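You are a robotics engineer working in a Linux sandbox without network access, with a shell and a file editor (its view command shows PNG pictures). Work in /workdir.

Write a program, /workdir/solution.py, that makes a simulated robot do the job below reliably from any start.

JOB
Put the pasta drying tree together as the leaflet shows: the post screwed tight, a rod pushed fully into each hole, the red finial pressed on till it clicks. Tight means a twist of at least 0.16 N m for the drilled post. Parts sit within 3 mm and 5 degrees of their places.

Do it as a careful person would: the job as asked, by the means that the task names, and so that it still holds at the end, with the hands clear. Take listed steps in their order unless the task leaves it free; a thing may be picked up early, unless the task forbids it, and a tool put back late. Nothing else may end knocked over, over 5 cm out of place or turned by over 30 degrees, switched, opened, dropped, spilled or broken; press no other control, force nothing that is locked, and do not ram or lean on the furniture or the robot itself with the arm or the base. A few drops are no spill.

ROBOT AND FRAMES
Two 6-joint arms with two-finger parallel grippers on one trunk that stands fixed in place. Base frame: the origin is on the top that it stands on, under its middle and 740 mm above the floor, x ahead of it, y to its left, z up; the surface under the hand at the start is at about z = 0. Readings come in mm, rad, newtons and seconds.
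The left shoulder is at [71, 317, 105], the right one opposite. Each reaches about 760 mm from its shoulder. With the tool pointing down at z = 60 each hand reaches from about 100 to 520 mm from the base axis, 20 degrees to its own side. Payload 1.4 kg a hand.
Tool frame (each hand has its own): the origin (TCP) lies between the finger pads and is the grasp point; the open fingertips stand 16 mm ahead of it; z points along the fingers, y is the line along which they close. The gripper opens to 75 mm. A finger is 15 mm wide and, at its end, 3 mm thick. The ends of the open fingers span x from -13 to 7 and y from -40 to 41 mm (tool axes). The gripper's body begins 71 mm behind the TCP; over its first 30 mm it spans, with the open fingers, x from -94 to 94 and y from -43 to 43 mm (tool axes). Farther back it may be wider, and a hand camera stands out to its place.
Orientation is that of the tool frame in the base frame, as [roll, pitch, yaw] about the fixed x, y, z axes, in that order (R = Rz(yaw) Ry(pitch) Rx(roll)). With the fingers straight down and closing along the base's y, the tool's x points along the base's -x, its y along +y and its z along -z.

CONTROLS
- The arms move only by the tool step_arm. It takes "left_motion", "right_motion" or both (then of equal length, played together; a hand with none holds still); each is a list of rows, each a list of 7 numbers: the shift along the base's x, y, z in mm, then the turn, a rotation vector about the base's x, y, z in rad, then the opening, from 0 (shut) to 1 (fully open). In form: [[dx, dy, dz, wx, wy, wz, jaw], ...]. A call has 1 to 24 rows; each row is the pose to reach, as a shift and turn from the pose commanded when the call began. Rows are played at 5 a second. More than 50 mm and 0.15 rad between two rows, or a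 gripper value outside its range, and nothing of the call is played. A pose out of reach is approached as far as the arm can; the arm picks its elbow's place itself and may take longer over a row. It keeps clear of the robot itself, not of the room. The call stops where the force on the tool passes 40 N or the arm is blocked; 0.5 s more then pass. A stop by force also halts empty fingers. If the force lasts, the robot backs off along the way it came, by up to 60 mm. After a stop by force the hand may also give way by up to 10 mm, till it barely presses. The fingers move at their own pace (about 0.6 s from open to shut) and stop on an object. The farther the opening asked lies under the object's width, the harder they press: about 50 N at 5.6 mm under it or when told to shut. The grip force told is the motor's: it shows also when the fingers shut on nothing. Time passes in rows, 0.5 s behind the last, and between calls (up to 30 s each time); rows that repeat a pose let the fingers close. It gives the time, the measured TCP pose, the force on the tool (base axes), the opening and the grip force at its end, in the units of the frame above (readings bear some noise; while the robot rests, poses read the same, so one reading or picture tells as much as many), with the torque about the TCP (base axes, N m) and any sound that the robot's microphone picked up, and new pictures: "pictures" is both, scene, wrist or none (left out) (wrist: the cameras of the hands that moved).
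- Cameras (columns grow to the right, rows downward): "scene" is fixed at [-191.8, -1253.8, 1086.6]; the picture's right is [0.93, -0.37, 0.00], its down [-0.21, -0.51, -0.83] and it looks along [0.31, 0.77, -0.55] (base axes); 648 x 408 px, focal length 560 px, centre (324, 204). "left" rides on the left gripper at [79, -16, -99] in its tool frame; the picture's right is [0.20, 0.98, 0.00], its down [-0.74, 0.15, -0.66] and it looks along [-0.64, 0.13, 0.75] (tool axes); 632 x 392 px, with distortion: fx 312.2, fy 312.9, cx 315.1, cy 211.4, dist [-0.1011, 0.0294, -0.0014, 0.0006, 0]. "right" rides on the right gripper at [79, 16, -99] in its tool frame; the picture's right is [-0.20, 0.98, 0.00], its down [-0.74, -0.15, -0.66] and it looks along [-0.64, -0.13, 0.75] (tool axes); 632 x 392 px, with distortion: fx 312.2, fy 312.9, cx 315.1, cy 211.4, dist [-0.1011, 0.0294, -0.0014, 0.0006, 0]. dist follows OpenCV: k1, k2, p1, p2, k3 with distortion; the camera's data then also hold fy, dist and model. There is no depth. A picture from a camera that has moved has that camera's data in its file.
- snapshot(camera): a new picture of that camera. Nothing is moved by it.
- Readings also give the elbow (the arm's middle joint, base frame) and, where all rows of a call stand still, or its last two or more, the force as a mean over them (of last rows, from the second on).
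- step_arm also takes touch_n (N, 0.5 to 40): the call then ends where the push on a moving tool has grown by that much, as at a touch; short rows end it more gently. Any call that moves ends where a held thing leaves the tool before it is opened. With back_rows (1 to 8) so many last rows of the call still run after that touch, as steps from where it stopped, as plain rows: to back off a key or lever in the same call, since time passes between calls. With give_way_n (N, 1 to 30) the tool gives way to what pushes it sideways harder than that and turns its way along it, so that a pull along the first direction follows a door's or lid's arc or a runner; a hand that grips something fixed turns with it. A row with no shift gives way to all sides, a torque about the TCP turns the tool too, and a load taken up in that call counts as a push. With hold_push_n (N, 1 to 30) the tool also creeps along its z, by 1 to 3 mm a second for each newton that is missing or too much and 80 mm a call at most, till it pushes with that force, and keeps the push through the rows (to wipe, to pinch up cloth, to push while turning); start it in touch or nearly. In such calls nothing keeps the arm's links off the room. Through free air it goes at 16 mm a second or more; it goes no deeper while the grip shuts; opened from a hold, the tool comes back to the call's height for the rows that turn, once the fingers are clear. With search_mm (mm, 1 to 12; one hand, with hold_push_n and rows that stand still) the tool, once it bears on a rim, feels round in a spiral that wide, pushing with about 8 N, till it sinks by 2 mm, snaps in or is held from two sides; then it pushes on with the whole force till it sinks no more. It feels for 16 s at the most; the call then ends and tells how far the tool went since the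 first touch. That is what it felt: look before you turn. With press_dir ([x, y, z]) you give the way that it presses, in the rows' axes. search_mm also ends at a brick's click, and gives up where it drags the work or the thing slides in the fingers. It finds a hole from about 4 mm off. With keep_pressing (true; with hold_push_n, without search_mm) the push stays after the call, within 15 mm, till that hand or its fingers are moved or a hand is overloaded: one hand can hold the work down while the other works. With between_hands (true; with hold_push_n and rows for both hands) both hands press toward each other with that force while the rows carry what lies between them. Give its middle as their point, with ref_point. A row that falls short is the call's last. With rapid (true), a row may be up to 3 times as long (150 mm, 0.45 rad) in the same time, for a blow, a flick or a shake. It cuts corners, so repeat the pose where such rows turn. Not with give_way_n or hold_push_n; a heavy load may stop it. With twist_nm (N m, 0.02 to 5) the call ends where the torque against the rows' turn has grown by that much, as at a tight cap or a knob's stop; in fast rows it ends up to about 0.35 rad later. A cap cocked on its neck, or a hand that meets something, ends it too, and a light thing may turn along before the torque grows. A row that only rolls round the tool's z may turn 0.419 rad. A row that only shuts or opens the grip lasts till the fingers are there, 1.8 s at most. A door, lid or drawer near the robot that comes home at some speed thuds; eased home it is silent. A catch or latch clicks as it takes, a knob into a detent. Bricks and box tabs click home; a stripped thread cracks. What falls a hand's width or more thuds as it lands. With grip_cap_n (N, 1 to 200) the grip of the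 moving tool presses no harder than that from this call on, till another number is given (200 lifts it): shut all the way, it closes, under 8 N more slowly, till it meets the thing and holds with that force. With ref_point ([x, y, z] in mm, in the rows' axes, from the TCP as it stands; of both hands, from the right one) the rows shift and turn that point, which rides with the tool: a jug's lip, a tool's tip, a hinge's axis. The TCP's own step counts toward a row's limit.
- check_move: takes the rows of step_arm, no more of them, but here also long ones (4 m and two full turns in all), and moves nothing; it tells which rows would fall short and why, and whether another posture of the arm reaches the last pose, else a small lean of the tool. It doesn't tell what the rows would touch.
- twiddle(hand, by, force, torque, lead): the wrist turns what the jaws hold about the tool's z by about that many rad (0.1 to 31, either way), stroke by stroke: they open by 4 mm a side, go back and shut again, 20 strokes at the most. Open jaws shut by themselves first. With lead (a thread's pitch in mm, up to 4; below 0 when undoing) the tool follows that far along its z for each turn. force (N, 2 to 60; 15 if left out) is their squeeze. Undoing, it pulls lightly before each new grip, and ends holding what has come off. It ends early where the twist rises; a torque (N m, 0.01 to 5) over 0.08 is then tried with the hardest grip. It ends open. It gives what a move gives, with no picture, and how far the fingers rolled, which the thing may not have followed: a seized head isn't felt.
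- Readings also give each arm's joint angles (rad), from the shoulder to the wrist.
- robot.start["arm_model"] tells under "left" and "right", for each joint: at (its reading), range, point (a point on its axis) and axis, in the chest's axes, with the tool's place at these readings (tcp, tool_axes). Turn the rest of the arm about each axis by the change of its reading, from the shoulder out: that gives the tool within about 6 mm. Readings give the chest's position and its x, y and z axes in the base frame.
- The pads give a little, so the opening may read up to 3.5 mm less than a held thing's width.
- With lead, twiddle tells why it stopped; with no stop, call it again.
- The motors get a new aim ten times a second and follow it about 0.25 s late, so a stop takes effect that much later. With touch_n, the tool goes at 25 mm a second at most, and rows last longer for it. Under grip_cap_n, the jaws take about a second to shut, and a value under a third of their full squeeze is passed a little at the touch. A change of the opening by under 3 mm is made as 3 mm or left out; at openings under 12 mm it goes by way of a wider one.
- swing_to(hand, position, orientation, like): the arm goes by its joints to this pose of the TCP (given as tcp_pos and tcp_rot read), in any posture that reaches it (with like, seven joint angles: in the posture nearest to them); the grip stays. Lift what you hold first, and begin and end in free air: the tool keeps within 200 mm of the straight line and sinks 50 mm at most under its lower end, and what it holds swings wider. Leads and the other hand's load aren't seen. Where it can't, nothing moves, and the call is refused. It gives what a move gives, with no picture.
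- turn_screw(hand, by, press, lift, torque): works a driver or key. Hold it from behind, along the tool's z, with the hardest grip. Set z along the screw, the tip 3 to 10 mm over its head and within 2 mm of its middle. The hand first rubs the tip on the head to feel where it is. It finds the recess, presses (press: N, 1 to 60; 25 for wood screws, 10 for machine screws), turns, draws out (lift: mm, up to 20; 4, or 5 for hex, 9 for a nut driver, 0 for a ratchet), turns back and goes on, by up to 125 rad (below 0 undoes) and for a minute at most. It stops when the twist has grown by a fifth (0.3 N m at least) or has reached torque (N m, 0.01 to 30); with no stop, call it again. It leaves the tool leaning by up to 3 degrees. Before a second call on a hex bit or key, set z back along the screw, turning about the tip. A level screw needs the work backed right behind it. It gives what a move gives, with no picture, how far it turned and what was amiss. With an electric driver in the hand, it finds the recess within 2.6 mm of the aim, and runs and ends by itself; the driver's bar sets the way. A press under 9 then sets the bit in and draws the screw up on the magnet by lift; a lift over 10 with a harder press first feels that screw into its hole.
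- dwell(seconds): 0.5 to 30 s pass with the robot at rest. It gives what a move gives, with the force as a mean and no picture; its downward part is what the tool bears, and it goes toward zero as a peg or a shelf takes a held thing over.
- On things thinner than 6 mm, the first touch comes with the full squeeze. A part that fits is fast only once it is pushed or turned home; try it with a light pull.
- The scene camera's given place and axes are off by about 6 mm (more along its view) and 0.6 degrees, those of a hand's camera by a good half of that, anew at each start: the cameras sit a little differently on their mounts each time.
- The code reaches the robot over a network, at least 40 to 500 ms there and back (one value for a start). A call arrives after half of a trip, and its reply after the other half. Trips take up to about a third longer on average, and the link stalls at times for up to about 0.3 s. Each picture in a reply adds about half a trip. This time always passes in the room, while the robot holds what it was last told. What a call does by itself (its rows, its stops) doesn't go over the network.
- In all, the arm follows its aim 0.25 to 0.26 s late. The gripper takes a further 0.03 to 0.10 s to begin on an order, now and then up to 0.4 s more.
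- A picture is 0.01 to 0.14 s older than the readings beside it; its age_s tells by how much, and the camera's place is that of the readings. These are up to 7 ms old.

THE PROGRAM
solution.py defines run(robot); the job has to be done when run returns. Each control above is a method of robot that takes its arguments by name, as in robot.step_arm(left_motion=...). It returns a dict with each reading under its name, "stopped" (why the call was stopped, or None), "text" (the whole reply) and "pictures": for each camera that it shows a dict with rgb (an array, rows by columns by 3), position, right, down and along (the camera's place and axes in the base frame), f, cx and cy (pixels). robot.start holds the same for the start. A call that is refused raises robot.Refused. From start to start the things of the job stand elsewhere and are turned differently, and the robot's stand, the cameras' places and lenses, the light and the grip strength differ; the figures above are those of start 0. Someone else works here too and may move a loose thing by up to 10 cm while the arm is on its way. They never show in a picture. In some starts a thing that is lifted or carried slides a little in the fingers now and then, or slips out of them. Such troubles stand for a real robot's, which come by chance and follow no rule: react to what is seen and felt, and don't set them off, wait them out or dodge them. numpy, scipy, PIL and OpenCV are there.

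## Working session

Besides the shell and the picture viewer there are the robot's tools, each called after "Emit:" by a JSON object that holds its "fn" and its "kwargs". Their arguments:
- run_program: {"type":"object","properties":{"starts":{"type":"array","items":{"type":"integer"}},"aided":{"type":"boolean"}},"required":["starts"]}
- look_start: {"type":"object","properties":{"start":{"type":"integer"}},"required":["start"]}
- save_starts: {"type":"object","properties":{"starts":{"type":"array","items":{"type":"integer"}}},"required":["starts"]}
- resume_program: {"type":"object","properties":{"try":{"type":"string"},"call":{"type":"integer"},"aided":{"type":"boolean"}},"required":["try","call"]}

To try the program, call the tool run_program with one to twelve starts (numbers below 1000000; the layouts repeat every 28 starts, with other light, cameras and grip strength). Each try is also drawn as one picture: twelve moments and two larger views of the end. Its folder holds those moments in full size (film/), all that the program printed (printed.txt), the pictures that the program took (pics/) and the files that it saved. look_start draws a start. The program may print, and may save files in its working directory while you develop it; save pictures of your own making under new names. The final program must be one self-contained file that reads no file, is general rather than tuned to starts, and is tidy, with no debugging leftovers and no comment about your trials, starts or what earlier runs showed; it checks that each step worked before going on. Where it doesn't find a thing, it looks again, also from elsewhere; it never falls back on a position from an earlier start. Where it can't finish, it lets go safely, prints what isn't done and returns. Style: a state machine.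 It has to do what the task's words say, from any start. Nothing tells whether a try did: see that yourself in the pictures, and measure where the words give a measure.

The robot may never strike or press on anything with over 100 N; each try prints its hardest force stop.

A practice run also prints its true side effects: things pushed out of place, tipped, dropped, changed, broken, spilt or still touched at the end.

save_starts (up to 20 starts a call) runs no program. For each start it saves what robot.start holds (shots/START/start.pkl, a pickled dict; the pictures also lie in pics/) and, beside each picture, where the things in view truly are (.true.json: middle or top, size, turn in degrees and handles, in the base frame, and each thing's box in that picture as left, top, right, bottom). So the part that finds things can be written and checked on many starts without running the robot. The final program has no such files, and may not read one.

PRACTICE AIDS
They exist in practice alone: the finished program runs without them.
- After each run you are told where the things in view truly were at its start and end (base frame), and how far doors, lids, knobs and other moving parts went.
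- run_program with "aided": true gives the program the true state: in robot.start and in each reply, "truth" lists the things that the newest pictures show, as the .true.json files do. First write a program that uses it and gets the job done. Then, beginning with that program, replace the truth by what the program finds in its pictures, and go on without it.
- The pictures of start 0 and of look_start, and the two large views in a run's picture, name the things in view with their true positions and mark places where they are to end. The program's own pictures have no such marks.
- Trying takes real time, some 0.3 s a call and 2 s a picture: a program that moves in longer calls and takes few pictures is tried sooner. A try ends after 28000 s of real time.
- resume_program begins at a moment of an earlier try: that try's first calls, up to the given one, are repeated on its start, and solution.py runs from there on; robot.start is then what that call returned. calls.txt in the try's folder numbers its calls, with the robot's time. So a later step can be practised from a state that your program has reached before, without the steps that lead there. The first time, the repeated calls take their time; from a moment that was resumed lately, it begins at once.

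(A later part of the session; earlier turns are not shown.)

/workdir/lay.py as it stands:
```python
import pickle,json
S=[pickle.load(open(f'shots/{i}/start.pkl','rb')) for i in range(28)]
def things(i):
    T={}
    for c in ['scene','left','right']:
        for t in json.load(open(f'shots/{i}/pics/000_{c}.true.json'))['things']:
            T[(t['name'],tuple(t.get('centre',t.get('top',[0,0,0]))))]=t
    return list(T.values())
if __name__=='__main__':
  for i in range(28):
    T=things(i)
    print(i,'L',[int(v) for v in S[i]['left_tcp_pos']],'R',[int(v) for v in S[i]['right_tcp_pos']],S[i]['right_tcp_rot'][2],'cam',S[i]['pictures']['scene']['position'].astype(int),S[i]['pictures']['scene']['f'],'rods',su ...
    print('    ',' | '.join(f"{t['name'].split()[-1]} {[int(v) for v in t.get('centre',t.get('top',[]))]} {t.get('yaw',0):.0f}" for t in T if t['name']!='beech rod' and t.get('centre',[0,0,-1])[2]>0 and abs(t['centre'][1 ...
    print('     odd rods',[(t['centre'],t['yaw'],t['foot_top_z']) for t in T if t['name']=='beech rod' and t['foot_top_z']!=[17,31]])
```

View /workdir/v/a.png

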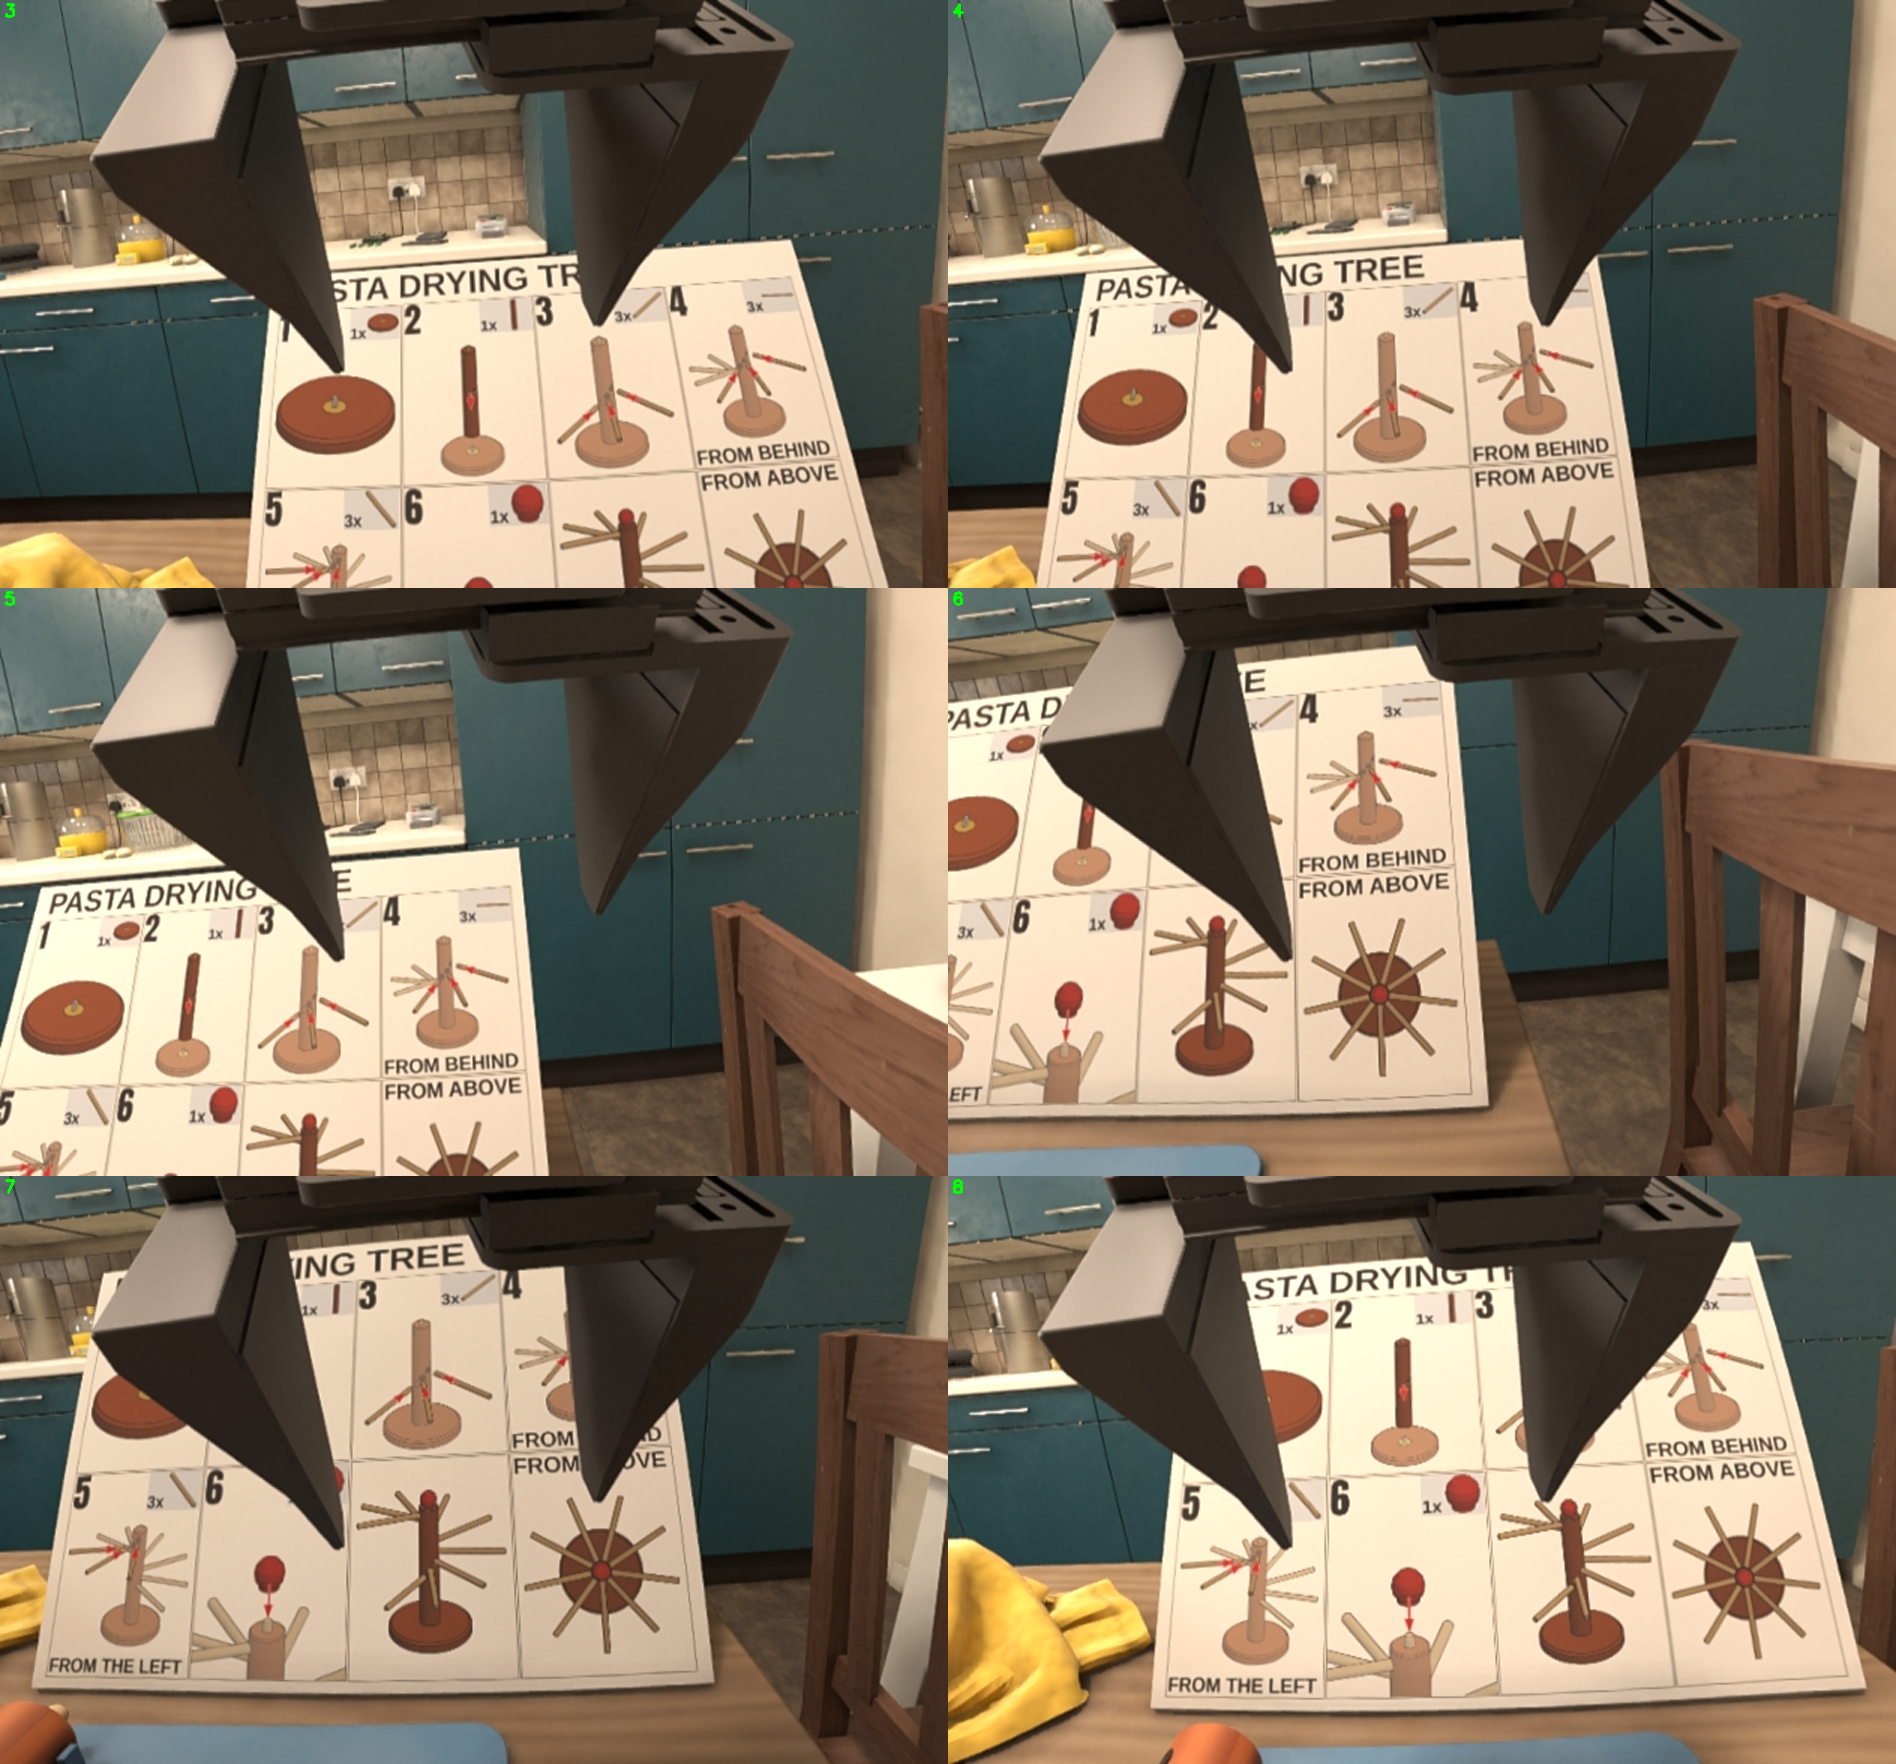

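View /workdir/v/b.png

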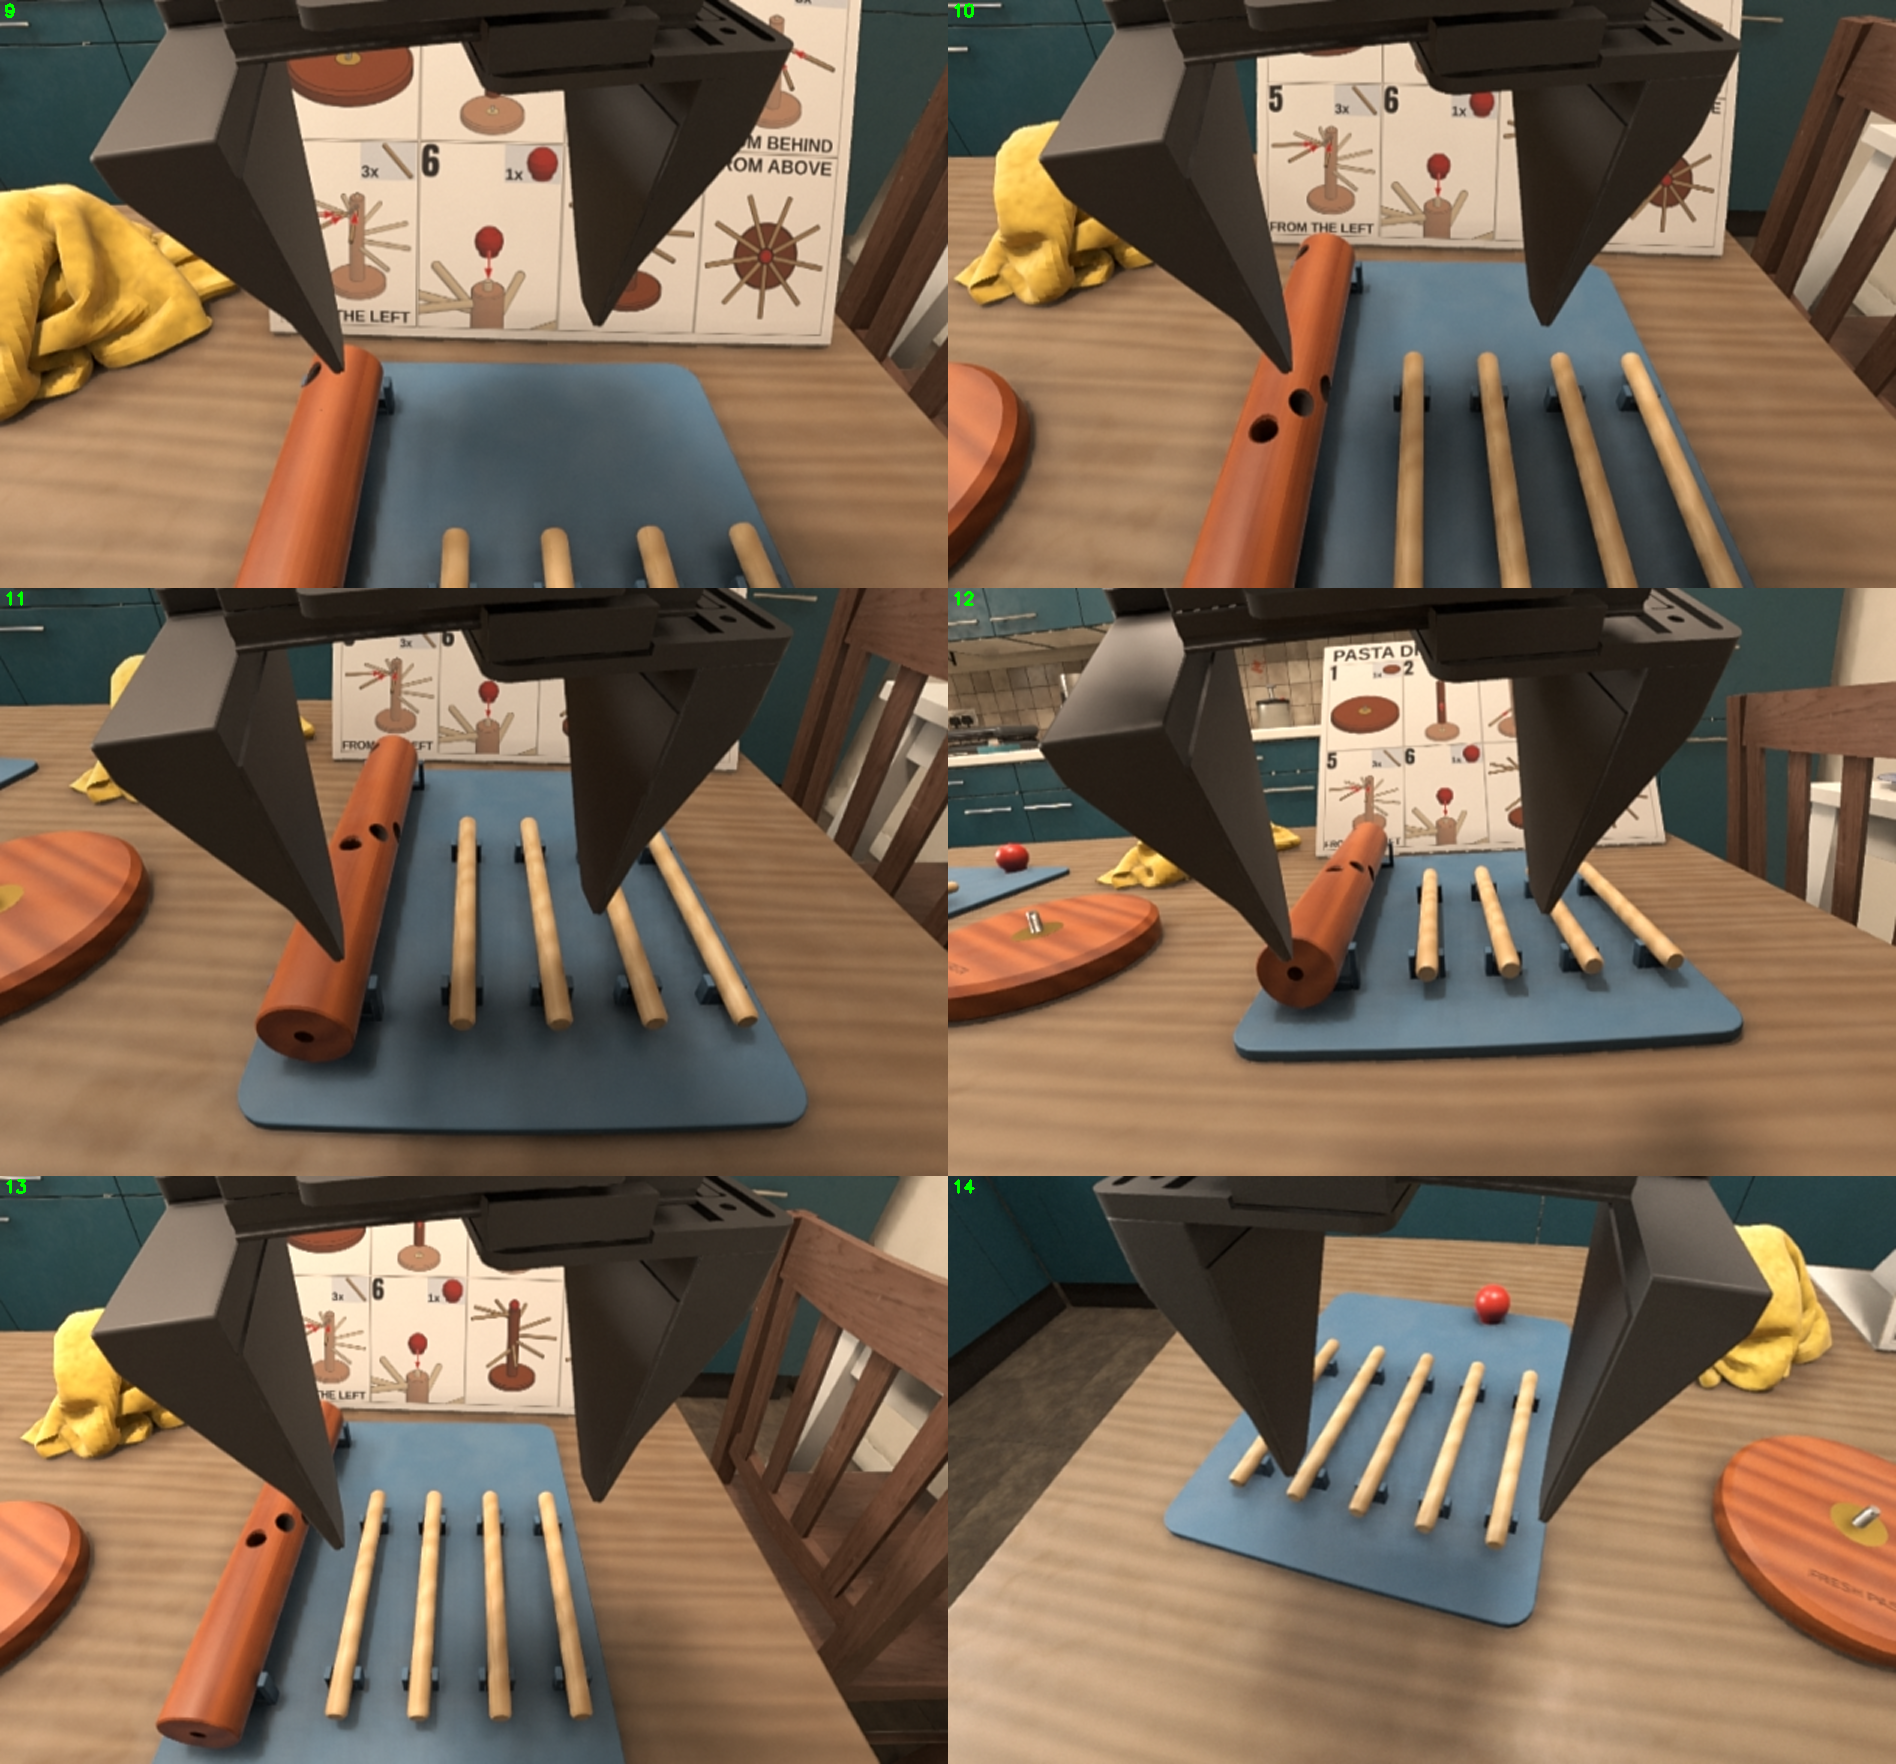

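View /workdir/v/c.png

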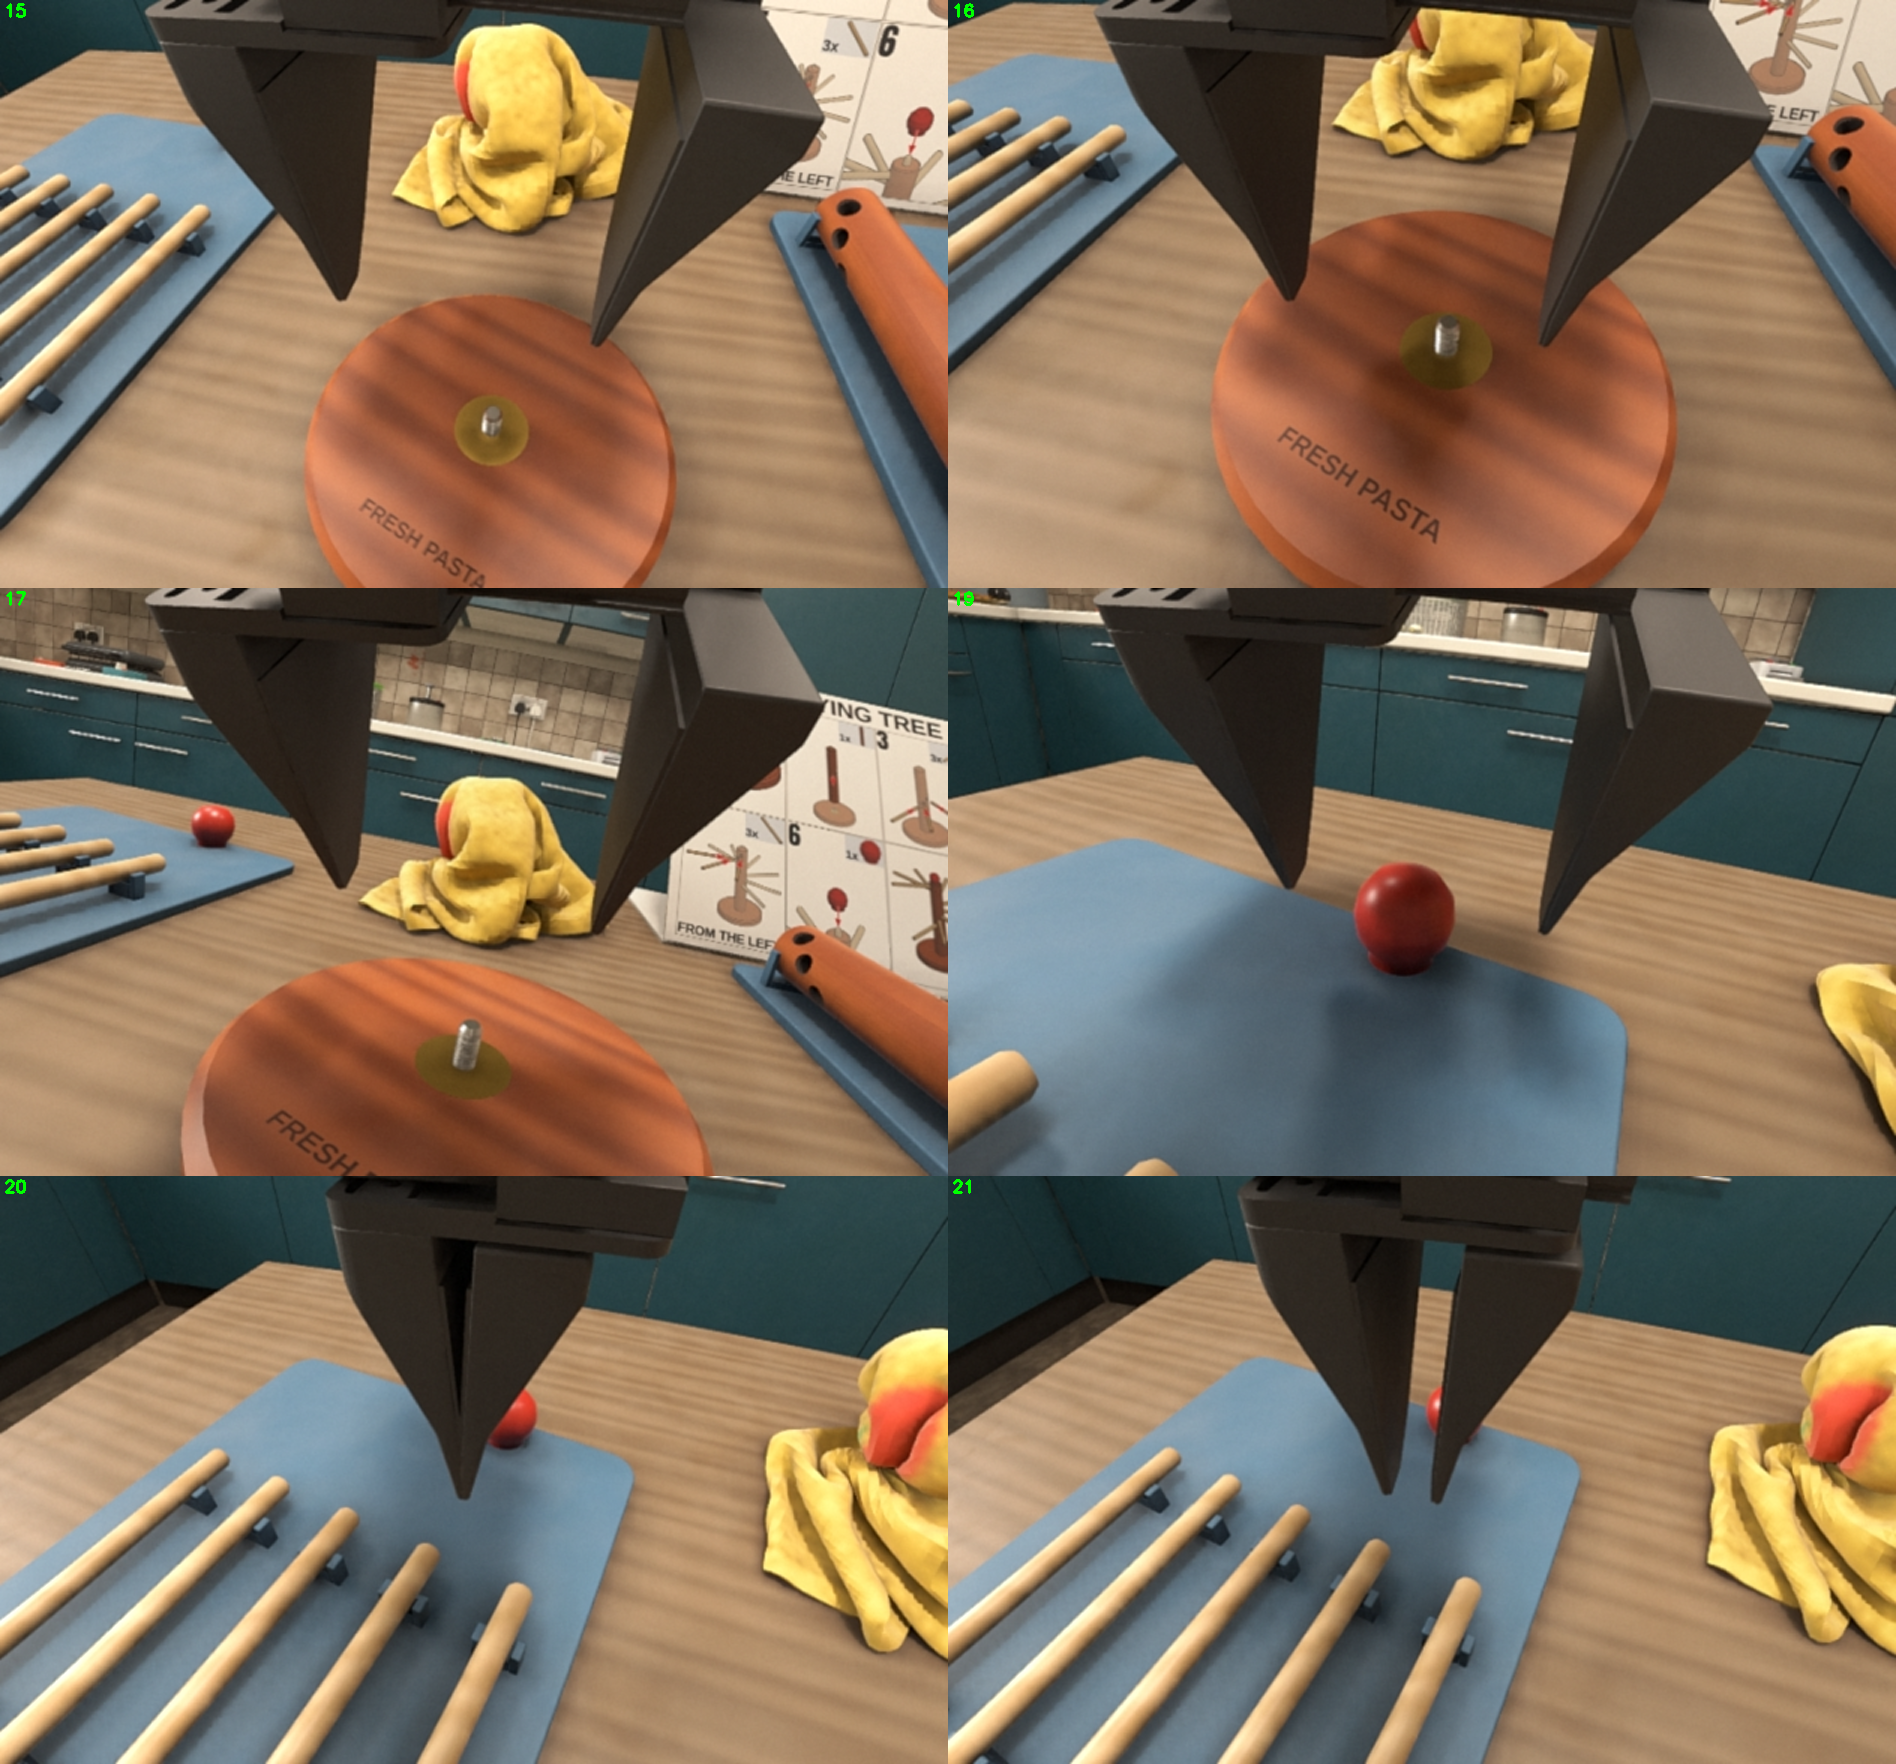

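```bash
cd /workdir; python3 -c "
from lay import *
import numpy as np
for i in range(28):
    T=things(i)
    print(i,[(t['name'][:9],t['centre'],t['size'],t['tilt'],t['foot_top_z']) for t in T if t['name'] in('red finial',)],[(t['size'],t['tilt']) for t in T if t['name'] in('drilled post','pasta tree foot')], [(t['name'],t.get('centre')) for t in T if t['name'].split()[-1] not in ('rod','finial','post','foot','board','leaflet','t-shirt') and -50<t.get('centre',[0,0,-100])[2] and np.hypot(*t['centre'][:2])<1100])
for i in [0,1,2,3]:
  for h in ['left','right']:
    print(i,h,S[i]['arm_model'][h]['point'][0],S[i]['chest position'],{k:v for k,v in S[i]['pictures'][h].items() if k in('f','fy','cx','cy','dist')})
print({tuple(S[i]['pictures']['scene'].keys()) for i in range(28)},{(S[i]['pictures'][h]['f'],S[i]['pictures'][h]['cx'],S[i]['pictures'][h]['rgb'].shape) for i in range(28) for h in ['left','right']})
print([S[i]['chest position'] for i in range(28)])
"
cat > dev/kin0.py <<'E'
import numpy as np,pickle
from scipy.spatial.transform import Rotation as Rot
np.set_printoptions(precision=3,suppress=True,linewidth=160)
for h in ['left','right']:
  acc=[]
  for i in range(28):
    m=pickle.load(open(f'shots/{i}/start.pkl','rb'))['arm_model'][h]
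    P=np.array(m['point']+[m['tcp']]);A=np.array(m['axis']+m['tool_axes']);q=np.array(m['at'])
    tgt=np.array([0,0,0,np.pi/2,0,np.pi/2,0])
    for j in range(7):
        if j==2: continue
        R=Rot.from_rotvec(A[j]/np.linalg.norm(A[j])*(tgt[j]-q[j])).as_matrix()
        P[j+1:]=(P[j+1:]-P[j])@R.T+P[j];A[j+1:]=A[j+1:]@R.T
    acc.append(np.vstack([P,A]))
  print(h);print(np.c_[np.mean(acc,0),np.std(acc,0)])
E
python3 dev/kin0.py
```

```text
0 [('red finia', [514.0, 600.0, 26.0], [36.0, 36.0, 35.0], 0, [8.0, 43.0])] [([170.0, 170.0, 40.0], 0), ([42.0, 42.0, 287.0], 90)] []
1 [('red finia', [577.0, 451.0, 26.0], [36.0, 36.0, 35.0], 0, [8.0, 43.0])] [([170.0, 170.0, 40.0], 0), ([42.0, 42.0, 287.0], 90)] []
2 [('red finia', [513.0, 196.0, 26.0], [36.0, 36.0, 35.0], 0, [8.0, 43.0])] [([170.0, 170.0, 40.0], 0), ([42.0, 42.0, 287.0], 90)] []
3 [('red finia', [578.0, 444.0, 18.0], [36.0, 36.0, 35.0], 180, [0.0, 35.0])] [([170.0, 170.0, 40.0], 0), ([42.0, 42.0, 287.0], 90)] []
4 [('red finia', [402.0, 395.0, 26.0], [36.0, 36.0, 35.0], 0, [8.0, 43.0])] [([170.0, 170.0, 40.0], 0), ([42.0, 42.0, 287.0], 90)] []
5 [('red finia', [506.0, 452.0, 26.0], [36.0, 36.0, 35.0], 0, [8.0, 43.0])] [([170.0, 170.0, 40.0], 0), ([42.0, 42.0, 287.0], 90)] []
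6 [('red finia', [462.0, 325.0, 26.0], [36.0, 36.0, 35.0], 0, [8.0, 43.0])] [([170.0, 170.0, 40.0], 0), ([42.0, 42.0, 287.0], 90)] []
7 [('red finia', [174.0, 81.0, 18.0], [36.0, 36.0, 35.0], 0, [0.0, 35.0])] [([170.0, 170.0, 40.0], 0), ([42.0, 42.0, 287.0], 90)] []
8 [] [([170.0, 170.0, 40.0], 0), ([42.0, 42.0, 287.0], 90)] []
9 [('red finia', [524.0, 403.0, 26.0], [36.0, 36.0, 35.0], 0, [8.0, 43.0])] [([170.0, 170.0, 40.0], 0), ([42.0, 42.0, 287.0], 90)] []
10 [('red finia', [429.0, 696.0, 18.0], [36.0, 36.0, 35.0], 0, [0.0, 35.0])] [([170.0, 170.0, 40.0], 0), ([42.0, 42.0, 287.0], 90)] []
11 [('red finia', [288.0, 327.0, 18.0], [36.0, 36.0, 35.0], 0, [0.0, 35.0])] [([170.0, 170.0, 40.0], 0), ([42.0, 42.0, 287.0], 90)] []
12 [('red finia', [285.0, 665.0, 26.0], [36.0, 36.0, 35.0], 0, [8.0, 43.0])] [([170.0, 170.0, 40.0], 0), ([42.0, 42.0, 287.0], 90)] []
13 [('red finia', [517.0, 270.0, 26.0], [36.0, 36.0, 35.0], 0, [8.0, 43.0])] [([170.0, 170.0, 40.0], 0), ([42.0, 42.0, 287.0], 90)] []
14 [('red finia', [202.0, 682.0, 18.0], [36.0, 36.0, 35.0], 0, [0.0, 35.0])] [([170.0, 170.0, 40.0], 0), ([42.0, 42.0, 287.0], 90)] []
15 [('red finia', [592.0, 435.0, 26.0], [36.0, 36.0, 35.0], 0, [8.0, 43.0])] [([170.0, 170.0, 40.0], 0), ([42.0, 42.0, 287.0], 90)] []
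16 [] [([170.0, 170.0, 40.0], 0), ([42.0, 42.0, 287.0], 90)] []
17 [('red finia', [693.0, 400.0, 18.0], [36.0, 36.0, 35.0], 101, [-4.0, 40.0])] [([170.0, 170.0, 40.0], 0), ([42.0, 42.0, 287.0], 90)] []
18 [('red finia', [380.0, 686.0, 18.0], [36.0, 36.0, 35.0], 0, [0.0, 35.0])] [([170.0, 170.0, 40.0], 0), ([42.0, 42.0, 287.0], 90)] []
19 [('red finia', [371.0, 691.0, 18.0], [36.0, 36.0, 35.0], 64, [-6.0, 42.0])] [([170.0, 170.0, 40.0], 0), ([42.0, 42.0, 287.0], 90)] []
20 [('red finia', [547.0, 144.0, 26.0], [36.0, 36.0, 35.0], 0, [8.0, 43.0])] [([170.0, 170.0, 40.0], 0), ([42.0, 42.0, 287.0], 90)] []
21 [('red finia', [610.0, 410.0, 18.0], [36.0, 36.0, 35.0], 0, [0.0, 35.0])] [([170.0, 170.0, 40.0], 0), ([42.0, 42.0, 287.0], 90)] []
22 [('red finia', [519.0, 287.0, 26.0], [36.0, 36.0, 35.0], 0, [8.0, 43.0])] [([170.0, 170.0, 40.0], 0), ([42.0, 42.0, 287.0], 90)] []
23 [('red finia', [284.0, 363.0, 18.0], [36.0, 36.0, 35.0], 0, [0.0, 35.0])] [([170.0, 170.0, 40.0], 0), ([42.0, 42.0, 287.0], 90)] []
24 [('red finia', [600.0, 427.0, 18.0], [36.0, 36.0, 35.0], 0, [0.0, 35.0])] [([170.0, 170.0, 40.0], 0), ([42.0, 42.0, 287.0], 90)] []
25 [('red finia', [557.0, 469.0, 26.0], [36.0, 36.0, 35.0], 0, [8.0, 43.0])] [([170.0, 170.0, 40.0], 0), ([42.0, 42.0, 287.0], 90)] []
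26 [('red finia', [539.0, 405.0, 26.0], [36.0, 36.0, 35.0], 0, [8.0, 43.0])] [([170.0, 170.0, 40.0], 0), ([42.0, 42.0, 287.0], 90)] []
27 [('red finia', [470.0, 157.0, 26.0], [36.0, 36.0, 35.0], 0, [8.0, 43.0])] [([170.0, 170.0, 40.0], 0), ([42.0, 42.0, 287.0], 90)] []
0 left [60.0, 300.0, -40.9] [0.1, -0.0, 105.0] {'f': 312.2, 'cx': 315.1, 'cy': 211.4, 'fy': 312.9, 'dist': array([-0.1011,  0.0294, -0.0014,  0.0006,  0.    ])}
0 right [60.0, -300.0, -40.9] [0.1, -0.0, 105.0] {'f': 312.2, 'cx': 315.1, 'cy': 211.4, 'fy': 312.9, 'dist': array([-0.1011,  0.0294, -0.0014,  0.0006,  0.    ])}
1 left [60.0, 300.0, -40.9] [0.0, -0.0, 105.0] {'f': 312.2, 'cx': 315.1, 'cy': 211.4, 'fy': 312.9, 'dist': array([-0.1011,  0.0294, -0.0014,  0.0006,  0.    ])}
1 right [60.0, -300.0, -40.9] [0.0, -0.0, 105.0] {'f': 312.2, 'cx': 315.1, 'cy': 211.4, 'fy': 312.9, 'dist': array([-0.1011,  0.0294, -0.0014,  0.0006,  0.    ])}
2 left [60.0, 300.0, -40.9] [0.1, -0.1, 105.0] {'f': 312.2, 'cx': 315.1, 'cy': 211.4, 'fy': 312.9, 'dist': array([-0.1011,  0.0294, -0.0014,  0.0006,  0.    ])}
2 right [60.0, -300.0, -40.9] [0.1, -0.1, 105.0] {'f': 312.2, 'cx': 315.1, 'cy': 211.4, 'fy': 312.9, 'dist': array([-0.1011,  0.0294, -0.0014,  0.0006,  0.    ])}
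3 left [60.0, 300.0, -40.9] [0.1, -0.0, 105.0] {'f': 312.2, 'cx': 315.1, 'cy': 211.4, 'fy': 312.9, 'dist': array([-0.1011,  0.0294, -0.0014,  0.0006,  0.    ])}
3 right [60.0, -300.0, -40.9] [0.1, -0.0, 105.0] {'f': 312.2, 'cx': 315.1, 'cy': 211.4, 'fy': 312.9, 'dist': array([-0.1011,  0.0294, -0.0014,  0.0006,  0.    ])}
{('position', 'right', 'down', 'along', 'f', 'cx', 'cy', 'age_s', 'rgb')} {(312.2, 315.1, (392, 632, 3))}
[[0.1, -0.0, 105.0], [0.0, -0.0, 105.0], [0.1, -0.1, 105.0], [0.1, -0.0, 105.0], [0.1, -0.1, 105.0], [0.1, -0.1, 105.0], [0.1, -0.0, 105.0], [0.1, 0.1, 105.1], [-0.1, -0.1, 105.1], [-0.0, 0.0, 105.0], [0.1, 0.0, 105.2], [0.0, -0.1, 104.9], [-0.2, -0.1, 105.0], [-0.1, 0.0, 105.0], [-0.2, 0.3, 105.0], [-0.0, -0.0, 105.0], [0.1, -0.1, 105.0], [-0.0, 0.1, 105.1], [-0.2, -0.0, 105.1], [0.2, 0.2, 105.0], [-0.1, -0.0, 104.9], [0.0, 0.1, 104.9], [-0.1, -0.2, 105.2], [0.1, 0.1, 105.0], [0.1, 0.1, 105.0], [0.0, -0.0, 105.0], [0.1, 0.1, 104.8], [0.1, -0.1, 105.1]]
left
[[ 60.    300.    -40.9     0.      0.      0.   ]
 [ 80.004 299.974  -0.      0.024   0.018   0.   ]
 [ 80.004 299.974  -0.      0.024   0.018   0.   ]
 [ 79.991 299.967 264.02    0.03    0.026   0.021]
 [324.992 299.973 324.035   0.026   0.033   0.036]
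 [398.988 299.998 363.533   0.049   0.031   0.044]
 [434.298 299.996 324.042   0.032   0.029   0.046]
 [565.293 299.996 280.045   0.044   0.04    0.058]
 [  0.      0.     -1.      0.      0.      0.   ]
 [  0.      1.      0.      0.      0.      0.   ]
 [  0.      0.      0.      0.      0.      0.   ]
 [  0.      1.      0.      0.      0.      0.   ]
 [  0.      1.     -0.      0.      0.      0.   ]
 [ -0.     -0.      1.      0.      0.      0.   ]
 [ -1.      0.     -0.      0.      0.      0.   ]
 [  0.      0.     -1.      0.      0.      0.   ]
 [  0.      1.      0.      0.      0.      0.   ]
 [  1.     -0.      0.      0.      0.      0.   ]]
right
[[  60.    -300.     -40.9      0.       0.       0.   ]
 [  80.001 -299.962    0.       0.       0.017    0.   ]
 [  80.001 -299.962    0.       0.       0.017    0.   ]
 [  79.993 -299.975  264.02     0.03     0.03     0.028]
 [ 324.984 -299.973  324.036    0.032    0.03     0.033]
 [ 398.972 -299.996  363.536    0.048    0.032    0.062]
 [ 434.289 -299.995  324.036    0.051    0.027    0.056]
 [ 565.287 -299.985  280.048    0.045    0.031    0.051]
 [   0.       0.       1.       0.       0.       0.   ]
 [  -0.       1.       0.       0.       0.       0.   ]
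 [   0.       0.       0.       0.       0.       0.   ]
 [  -0.       1.       0.       0.       0.       0.   ]
 [  -0.       1.       0.       0.       0.       0.   ]
 [   0.      -0.      -1.       0.       0.       0.   ]
 [   1.       0.       0.       0.       0.       0.   ]
 [  -0.      -0.      -1.       0.       0.       0.   ]
 [   0.       1.      -0.       0.       0.       0.   ]
 [   1.       0.       0.       0.       0.       0.   ]]
```

```bash
cd /workdir; mkdir -p src; cat > src/a_geom.py <<'E'
import cv2
import numpy as np
from scipy import ndimage
from scipy.optimize import least_squares
from scipy.spatial.transform import Rotation

# ---------------------------------------------------------------- geometry

EX, EY, EZ = np.eye(3)
DEG = np.pi / 180
norm = np.linalg.norm


def unit(v):
    v = np.asarray(v, float)
    return v / np.maximum(norm(v, axis=-1, keepdims=True), 1e-12)


def rot(v):
    return Rotation.from_rotvec(v).as_matrix()


def rotvec(R):
    return Rotation.from_matrix(R).as_rotvec()


def wrap(a):
    return (a + np.pi) % (2 * np.pi) - np.pi


def heading(v):
    return np.arctan2(v[1], v[0])


def level(a):
    return np.array([np.cos(a), np.sin(a), 0.0])


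def angle(a, b):
    return np.arctan2(norm(np.cross(a, b)), np.dot(a, b))


def turn_onto(a, b):
    """The least rotation that takes direction a to direction b."""
    return rot(unit(np.cross(a, b)) * angle(a, b))


def pose(R=None, p=None):
    T = np.eye(4)
    if R is not None:
        T[:3, :3] = R
    if p is not None:
        T[:3, 3] = p
    return T


def inv(T):
    return pose(T[:3, :3].T, -T[:3, :3].T @ T[:3, 3])


def apply(T, p):
    return np.asarray(p, float) @ T[:3, :3].T + T[:3, 3]


def shifted(T, d):
    return pose(p=d) @ T


def turned(T, R, about):
    return pose(R, about - R @ about) @ T


def frame_along(z):
    """Some right-handed axes whose third one is z."""
    z = unit(z)
    x = unit(np.cross(EY if abs(z[1]) < 0.8 else EX, z))
    return np.column_stack([x, np.cross(z, x), z])


def tool_axes(yaw, pitch, roll=0.0):
    """Tool pointing down, tipped forward by pitch towards the heading yaw."""
    return rot(EZ * yaw) @ rot(-EY * pitch) @ np.diag([-1.0, 1, -1]) @ rot(EZ * roll)


# -------------------------------------------------------------- kinematics

HANDS = ("left", "right")
OTHER = {"left": "right", "right": "left"}
SIDE = {"left": 1.0, "right": -1.0}
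ARM_BASE = {h: np.array([60.0, 300.0 * SIDE[h], 105.0]) for h in HANDS}
JOINT_AXIS = (2, 1, 1, 1, 2, 0)
LINKS = np.array([[20, 0, 0], [0, 0, 264], [245, 0, 60], [74, 0, 0], [0, 0, 0], [166.3, 0, -44]])
TOOL_ZERO = np.array([[0.0, 0, 1], [0, 1, 0], [-1, 0, 0]])
Q_LOW = np.array([-2.55, -1.535, -1.535, -1.535, -1.535, -2.059])
Q_HIGH = np.array([2.55, 2.059, 1.483, 1.535, 1.535, 2.059])


def chain(hand, q):
    """Joint origins (n, 7, 3) and link axes (n, 7, 3, 3); the last ones are the tool's."""
    q = np.atleast_2d(q)
    n = len(q)
    points, frames = np.empty((n, 7, 3)), np.empty((n, 7, 3, 3))
    points[:, 0] = ARM_BASE[hand]
    R = np.eye(3)
    cos, sin = np.cos(q), np.sin(q)
    for j, k in enumerate(JOINT_AXIS):
        a, b = (k + 1) % 3, (k + 2) % 3
        step = np.zeros((n, 3, 3))
        step[:, k, k] = 1
        step[:, a, a] = step[:, b, b] = cos[:, j]
        step[:, b, a], step[:, a, b] = sin[:, j], -sin[:, j]
        R = R @ step
        frames[:, j] = R
        points[:, j + 1] = points[:, j] + R @ LINKS[j]
    frames[:, 6] = R @ TOOL_ZERO
    return points, frames


def fk(hand, q):
    points, frames = chain(hand, q)
    return pose(frames[0, 6], points[0, 6])


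def ik(hand, T):
    """Joint angles for a tool pose, whatever the joint limits; None if it is too far."""
    w = apply(T, [-44, 0, -166.3]) - ARM_BASE[hand]
    q1 = heading(w)
    c, s = np.cos(q1), np.sin(q1)
    M = np.array([[c, s, 0], [-s, c, 0], [0, 0, 1]]) @ T[:3, :3] @ TOOL_ZERO.T
    pitch = np.arctan2(-M[2, 0], M[0, 0])
    q5 = np.arcsin(np.clip(M[1, 0], -1, 1))
    q6 = np.arctan2(-M[1, 2], M[1, 1])
    x = np.hypot(w[0], w[1]) - 20 - 74 * np.cos(pitch)
    z = w[2] + 74 * np.sin(pitch)
    upper, fore = 264.0, np.hypot(245, 60)
    bend = (x * x + z * z - upper ** 2 - fore ** 2) / (2 * upper * fore)
    if abs(bend) > 0.985:
        return None
    bend = np.arccos(bend)
    q2 = np.arctan2(x, z) - np.arctan2(fore * np.sin(bend), upper + fore * np.cos(bend))
    q3 = bend - np.arctan2(245, 60)
    return np.array([q1, q2, q3, wrap(pitch - q2 - q3), q5, q6])


def slack(q):
    """How far the nearest joint is from its end."""
    return -1.0 if q is None else float(min((q - Q_LOW).min(), (Q_HIGH - q).min()))


def joints_read(hand, reply):
    a, s = reply[hand + "_joint angles"], SIDE[hand]
    return np.array([-s * a[0], a[1], a[3] - np.pi / 2, a[4], s * (a[5] - np.pi / 2), -s * a[6]])


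def jacobian(hand, q):
    points, frames = chain(hand, q)
    axes = np.array([frames[0, j, :, k] for j, k in enumerate(JOINT_AXIS)])
    return np.vstack([np.cross(axes, points[0, 6] - points[0, :6]).T, axes.T])


def pose_read(hand, reply):
    return pose(Rotation.from_euler("xyz", reply[hand + "_tcp_rot"]).as_matrix(), reply[hand + "_tcp_pos"])
E
cat > dev/x1.py <<'E'

import pickle
LOG=[]
class Arm:
    def __init__(s,robot,h):
        s.r=robot;s.h=h;s.j=1
        s.T=pose_read(h,robot.start)
    def swing(s,T):
        r=s.r.swing_to(hand=s.h,position=T[:3,3].tolist(),orientation=Rotation.from_matrix(T[:3,:3]).as_euler('xyz').tolist())
        s.T=T;r['cmd']=T;r['h']=s.h;LOG.append(r);return r
    def rows(s,Ts,pics='none',**k):
        for a in range(0,len(Ts),24):
            part=Ts[a:a+24]
            rows=[[*map(float,T[:3,3]-s.T[:3,3]),*map(float,rotvec(T[:3,:3]@s.T[:3,:3].T)),s.j] for T in part]
            r=s.r.step_arm(**{s.h+'_motion':rows},pictures=pics if a+24>=len(Ts) else 'none',**k)
            s.T=part[-1];r['cmd']=s.T;r['h']=s.h;LOG.append(r)
            x=[l for l in r['text'].split('\n') if not l.startswith(('left_','right_','chest','time')) and 'allow a turn' not in l]
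            if x or r['stopped']:print(len(LOG),x,r['stopped'])
        return r
    def goq(s,q,pics='none'):
        q0=ik(s.h,s.T);n=1
        while True:
            Ts=[fk(s.h,q0+(q-q0)*i/n) for i in range(n+1)]
            if all(norm(a[:3,3]-b[:3,3])<45 and norm(rotvec(a[:3,:3]@b[:3,:3].T))<0.14 for a,b in zip(Ts,Ts[1:])):break
            n+=1
        return s.rows(Ts[1:]+Ts[-1:]*2,pics)
E
cat src/a_geom.py dev/x1.py > solution.py; cat >> solution.py <<'E'
def run(robot):
    LOG.append(robot.start)
    rng=np.random.default_rng(1)
    try:
        A={h:Arm(robot,h) for h in HANDS}
        home={h:pose(tool_axes(0,40*DEG),[280,300*SIDE[h],250]) for h in HANDS}
        for h in HANDS: A[h].swing(home[h])
        for h in HANDS:
            a=A[h];n=0
            while n<40:
                T=pose(tool_axes(rng.uniform(-80,80)*DEG,rng.uniform(0,85)*DEG,rng.uniform(-100,100)*DEG*(n%2)),[rng.uniform(180,480),SIDE[h]*rng.uniform(0,500),rng.uniform(130,330)])
                q=ik(h,T)
                if slack(q)<0.1:continue
                al=T[:3,:3]@[-.64,.13*SIDE[h],.75];cp=apply(T,[79,0,-99])
                if angle(al,np.array([600,0,50])-cp)>40*DEG:continue
                q0=ik(h,a.T)
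                P,F=chain(h,np.linspace(q0,q,20))
                cam=P[:,6]+F[:,6]@np.array([79,0,-99.])
                if P[:,3:,2].min()<125 or cam[:,2].min()<120 or P[:,6,0].max()>520 or norm(P[:,3:,:2],axis=-1).min()<170 or norm(cam[:,:2]-ARM_BASE[h][:2],axis=-1).min()<130 or q[1]<-0.8:continue
                a.goq(q,'both' if n%8==0 else 'wrist');n+=1
            a.goq(ik(h,pose(tool_axes(-SIDE[h]*30*DEG,40*DEG),[380,150*SIDE[h],200])))
            q=ik(h,a.T)
            for k in [1,2,3,4,5,6,7,8,9,10,9,8,7,6,5,4,3,2,1,0,-1,-2,-3,-4,-3,-2,-1,0,1,2,3,4,5,6]:
                a.goq(q+0.004*k,'wrist' if h=='right' and k%2==0 else 'none')
            a.goq(ik(h,home[h]))
    finally:
        pickle.dump(LOG,open('log.pkl','wb'))
E
python3 -c "
from solution import *
L=pickle.load(open('runs/004_start1/log.pkl','rb'))
for r in L[::5]:
  for h in HANDS:
    q=joints_read(h,r);T=pose_read(h,r);print((fk(h,q)-T)[:3,3].round(2),(ik(h,T)-q).round(4))
"
```

```text
[ 0.09 -0.16 -0.1 ] [ 0.0001 -0.0001 -0.0002  0.0001  0.0008  0.0005]
[-0.19  0.19  0.14] [-0.0009  0.0013 -0.0012  0.0004  0.0002  0.0017]
[-0.01 -0.06 -0.1 ] [-0.0004 -0.0001 -0.0002  0.      0.0008  0.    ]
[-0.14 -0.15  0.33] [-0.0001  0.0003  0.001  -0.0006  0.0015 -0.0002]
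[ 0.09 -0.06 -0.1 ] [-0.0002 -0.0004  0.0001  0.      0.0008  0.0003]
[ 0.29 -0.32 -0.31] [ 0.0006 -0.0005 -0.0006  0.0006  0.0012  0.0002]
[-0.31  0.1  -0.37] [-0.0001 -0.0013 -0.0003 -0.0012 -0.0001  0.0005]
[-0.02 -0.33  0.02] [ 0.0007  0.0008 -0.0007 -0.      0.0006 -0.0002]
[-0.03 -0.54 -0.19] [ 0.0011  0.0007 -0.002   0.0008  0.0002  0.0002]
[ 0.03 -0.23 -0.27] [ 0.0005 -0.0001 -0.001   0.0003  0.0003  0.0015]
```

Emit:
{"fn": "run_program", "kwargs": {"starts": [1,3,9], "aided": true}}

```text
start 1: the simulator could not run this start; take another

start 3: the simulator could not run this start; take another

start 9: the simulator could not run this start; take another
```

```bash
cd /workdir; ls runs; ls runs/*/ | tail -20; timeout 60 python3 -c "
from solution import *
for h in HANDS:
    T=pose(tool_axes(0,40*DEG),[280,300*SIDE[h],250]);q=ik(h,T);print(q,slack(q));print('cam dist from base',norm(apply(T,[79,0,-99])[:2]-ARM_BASE[h][:2]))
"
```

```text
003_start1
004_start1
005_start1
005_start3
005_start9
film.png
log.pkl
pics
printed.txt
solution.py

runs/005_start1/:
pics
printed.txt
solution.py

runs/005_start3/:
pics
printed.txt
solution.py

runs/005_start9/:
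pics
printed.txt
solution.py
[ 0.         -0.54201571  0.23516256  1.17951778  0.         -0.        ] 0.3554822234146442
cam dist from base 95.84651563463333
[ 0.         -0.54201571  0.23516256  1.17951778  0.         -0.        ] 0.3554822234146442
cam dist from base 95.84651563463333
```

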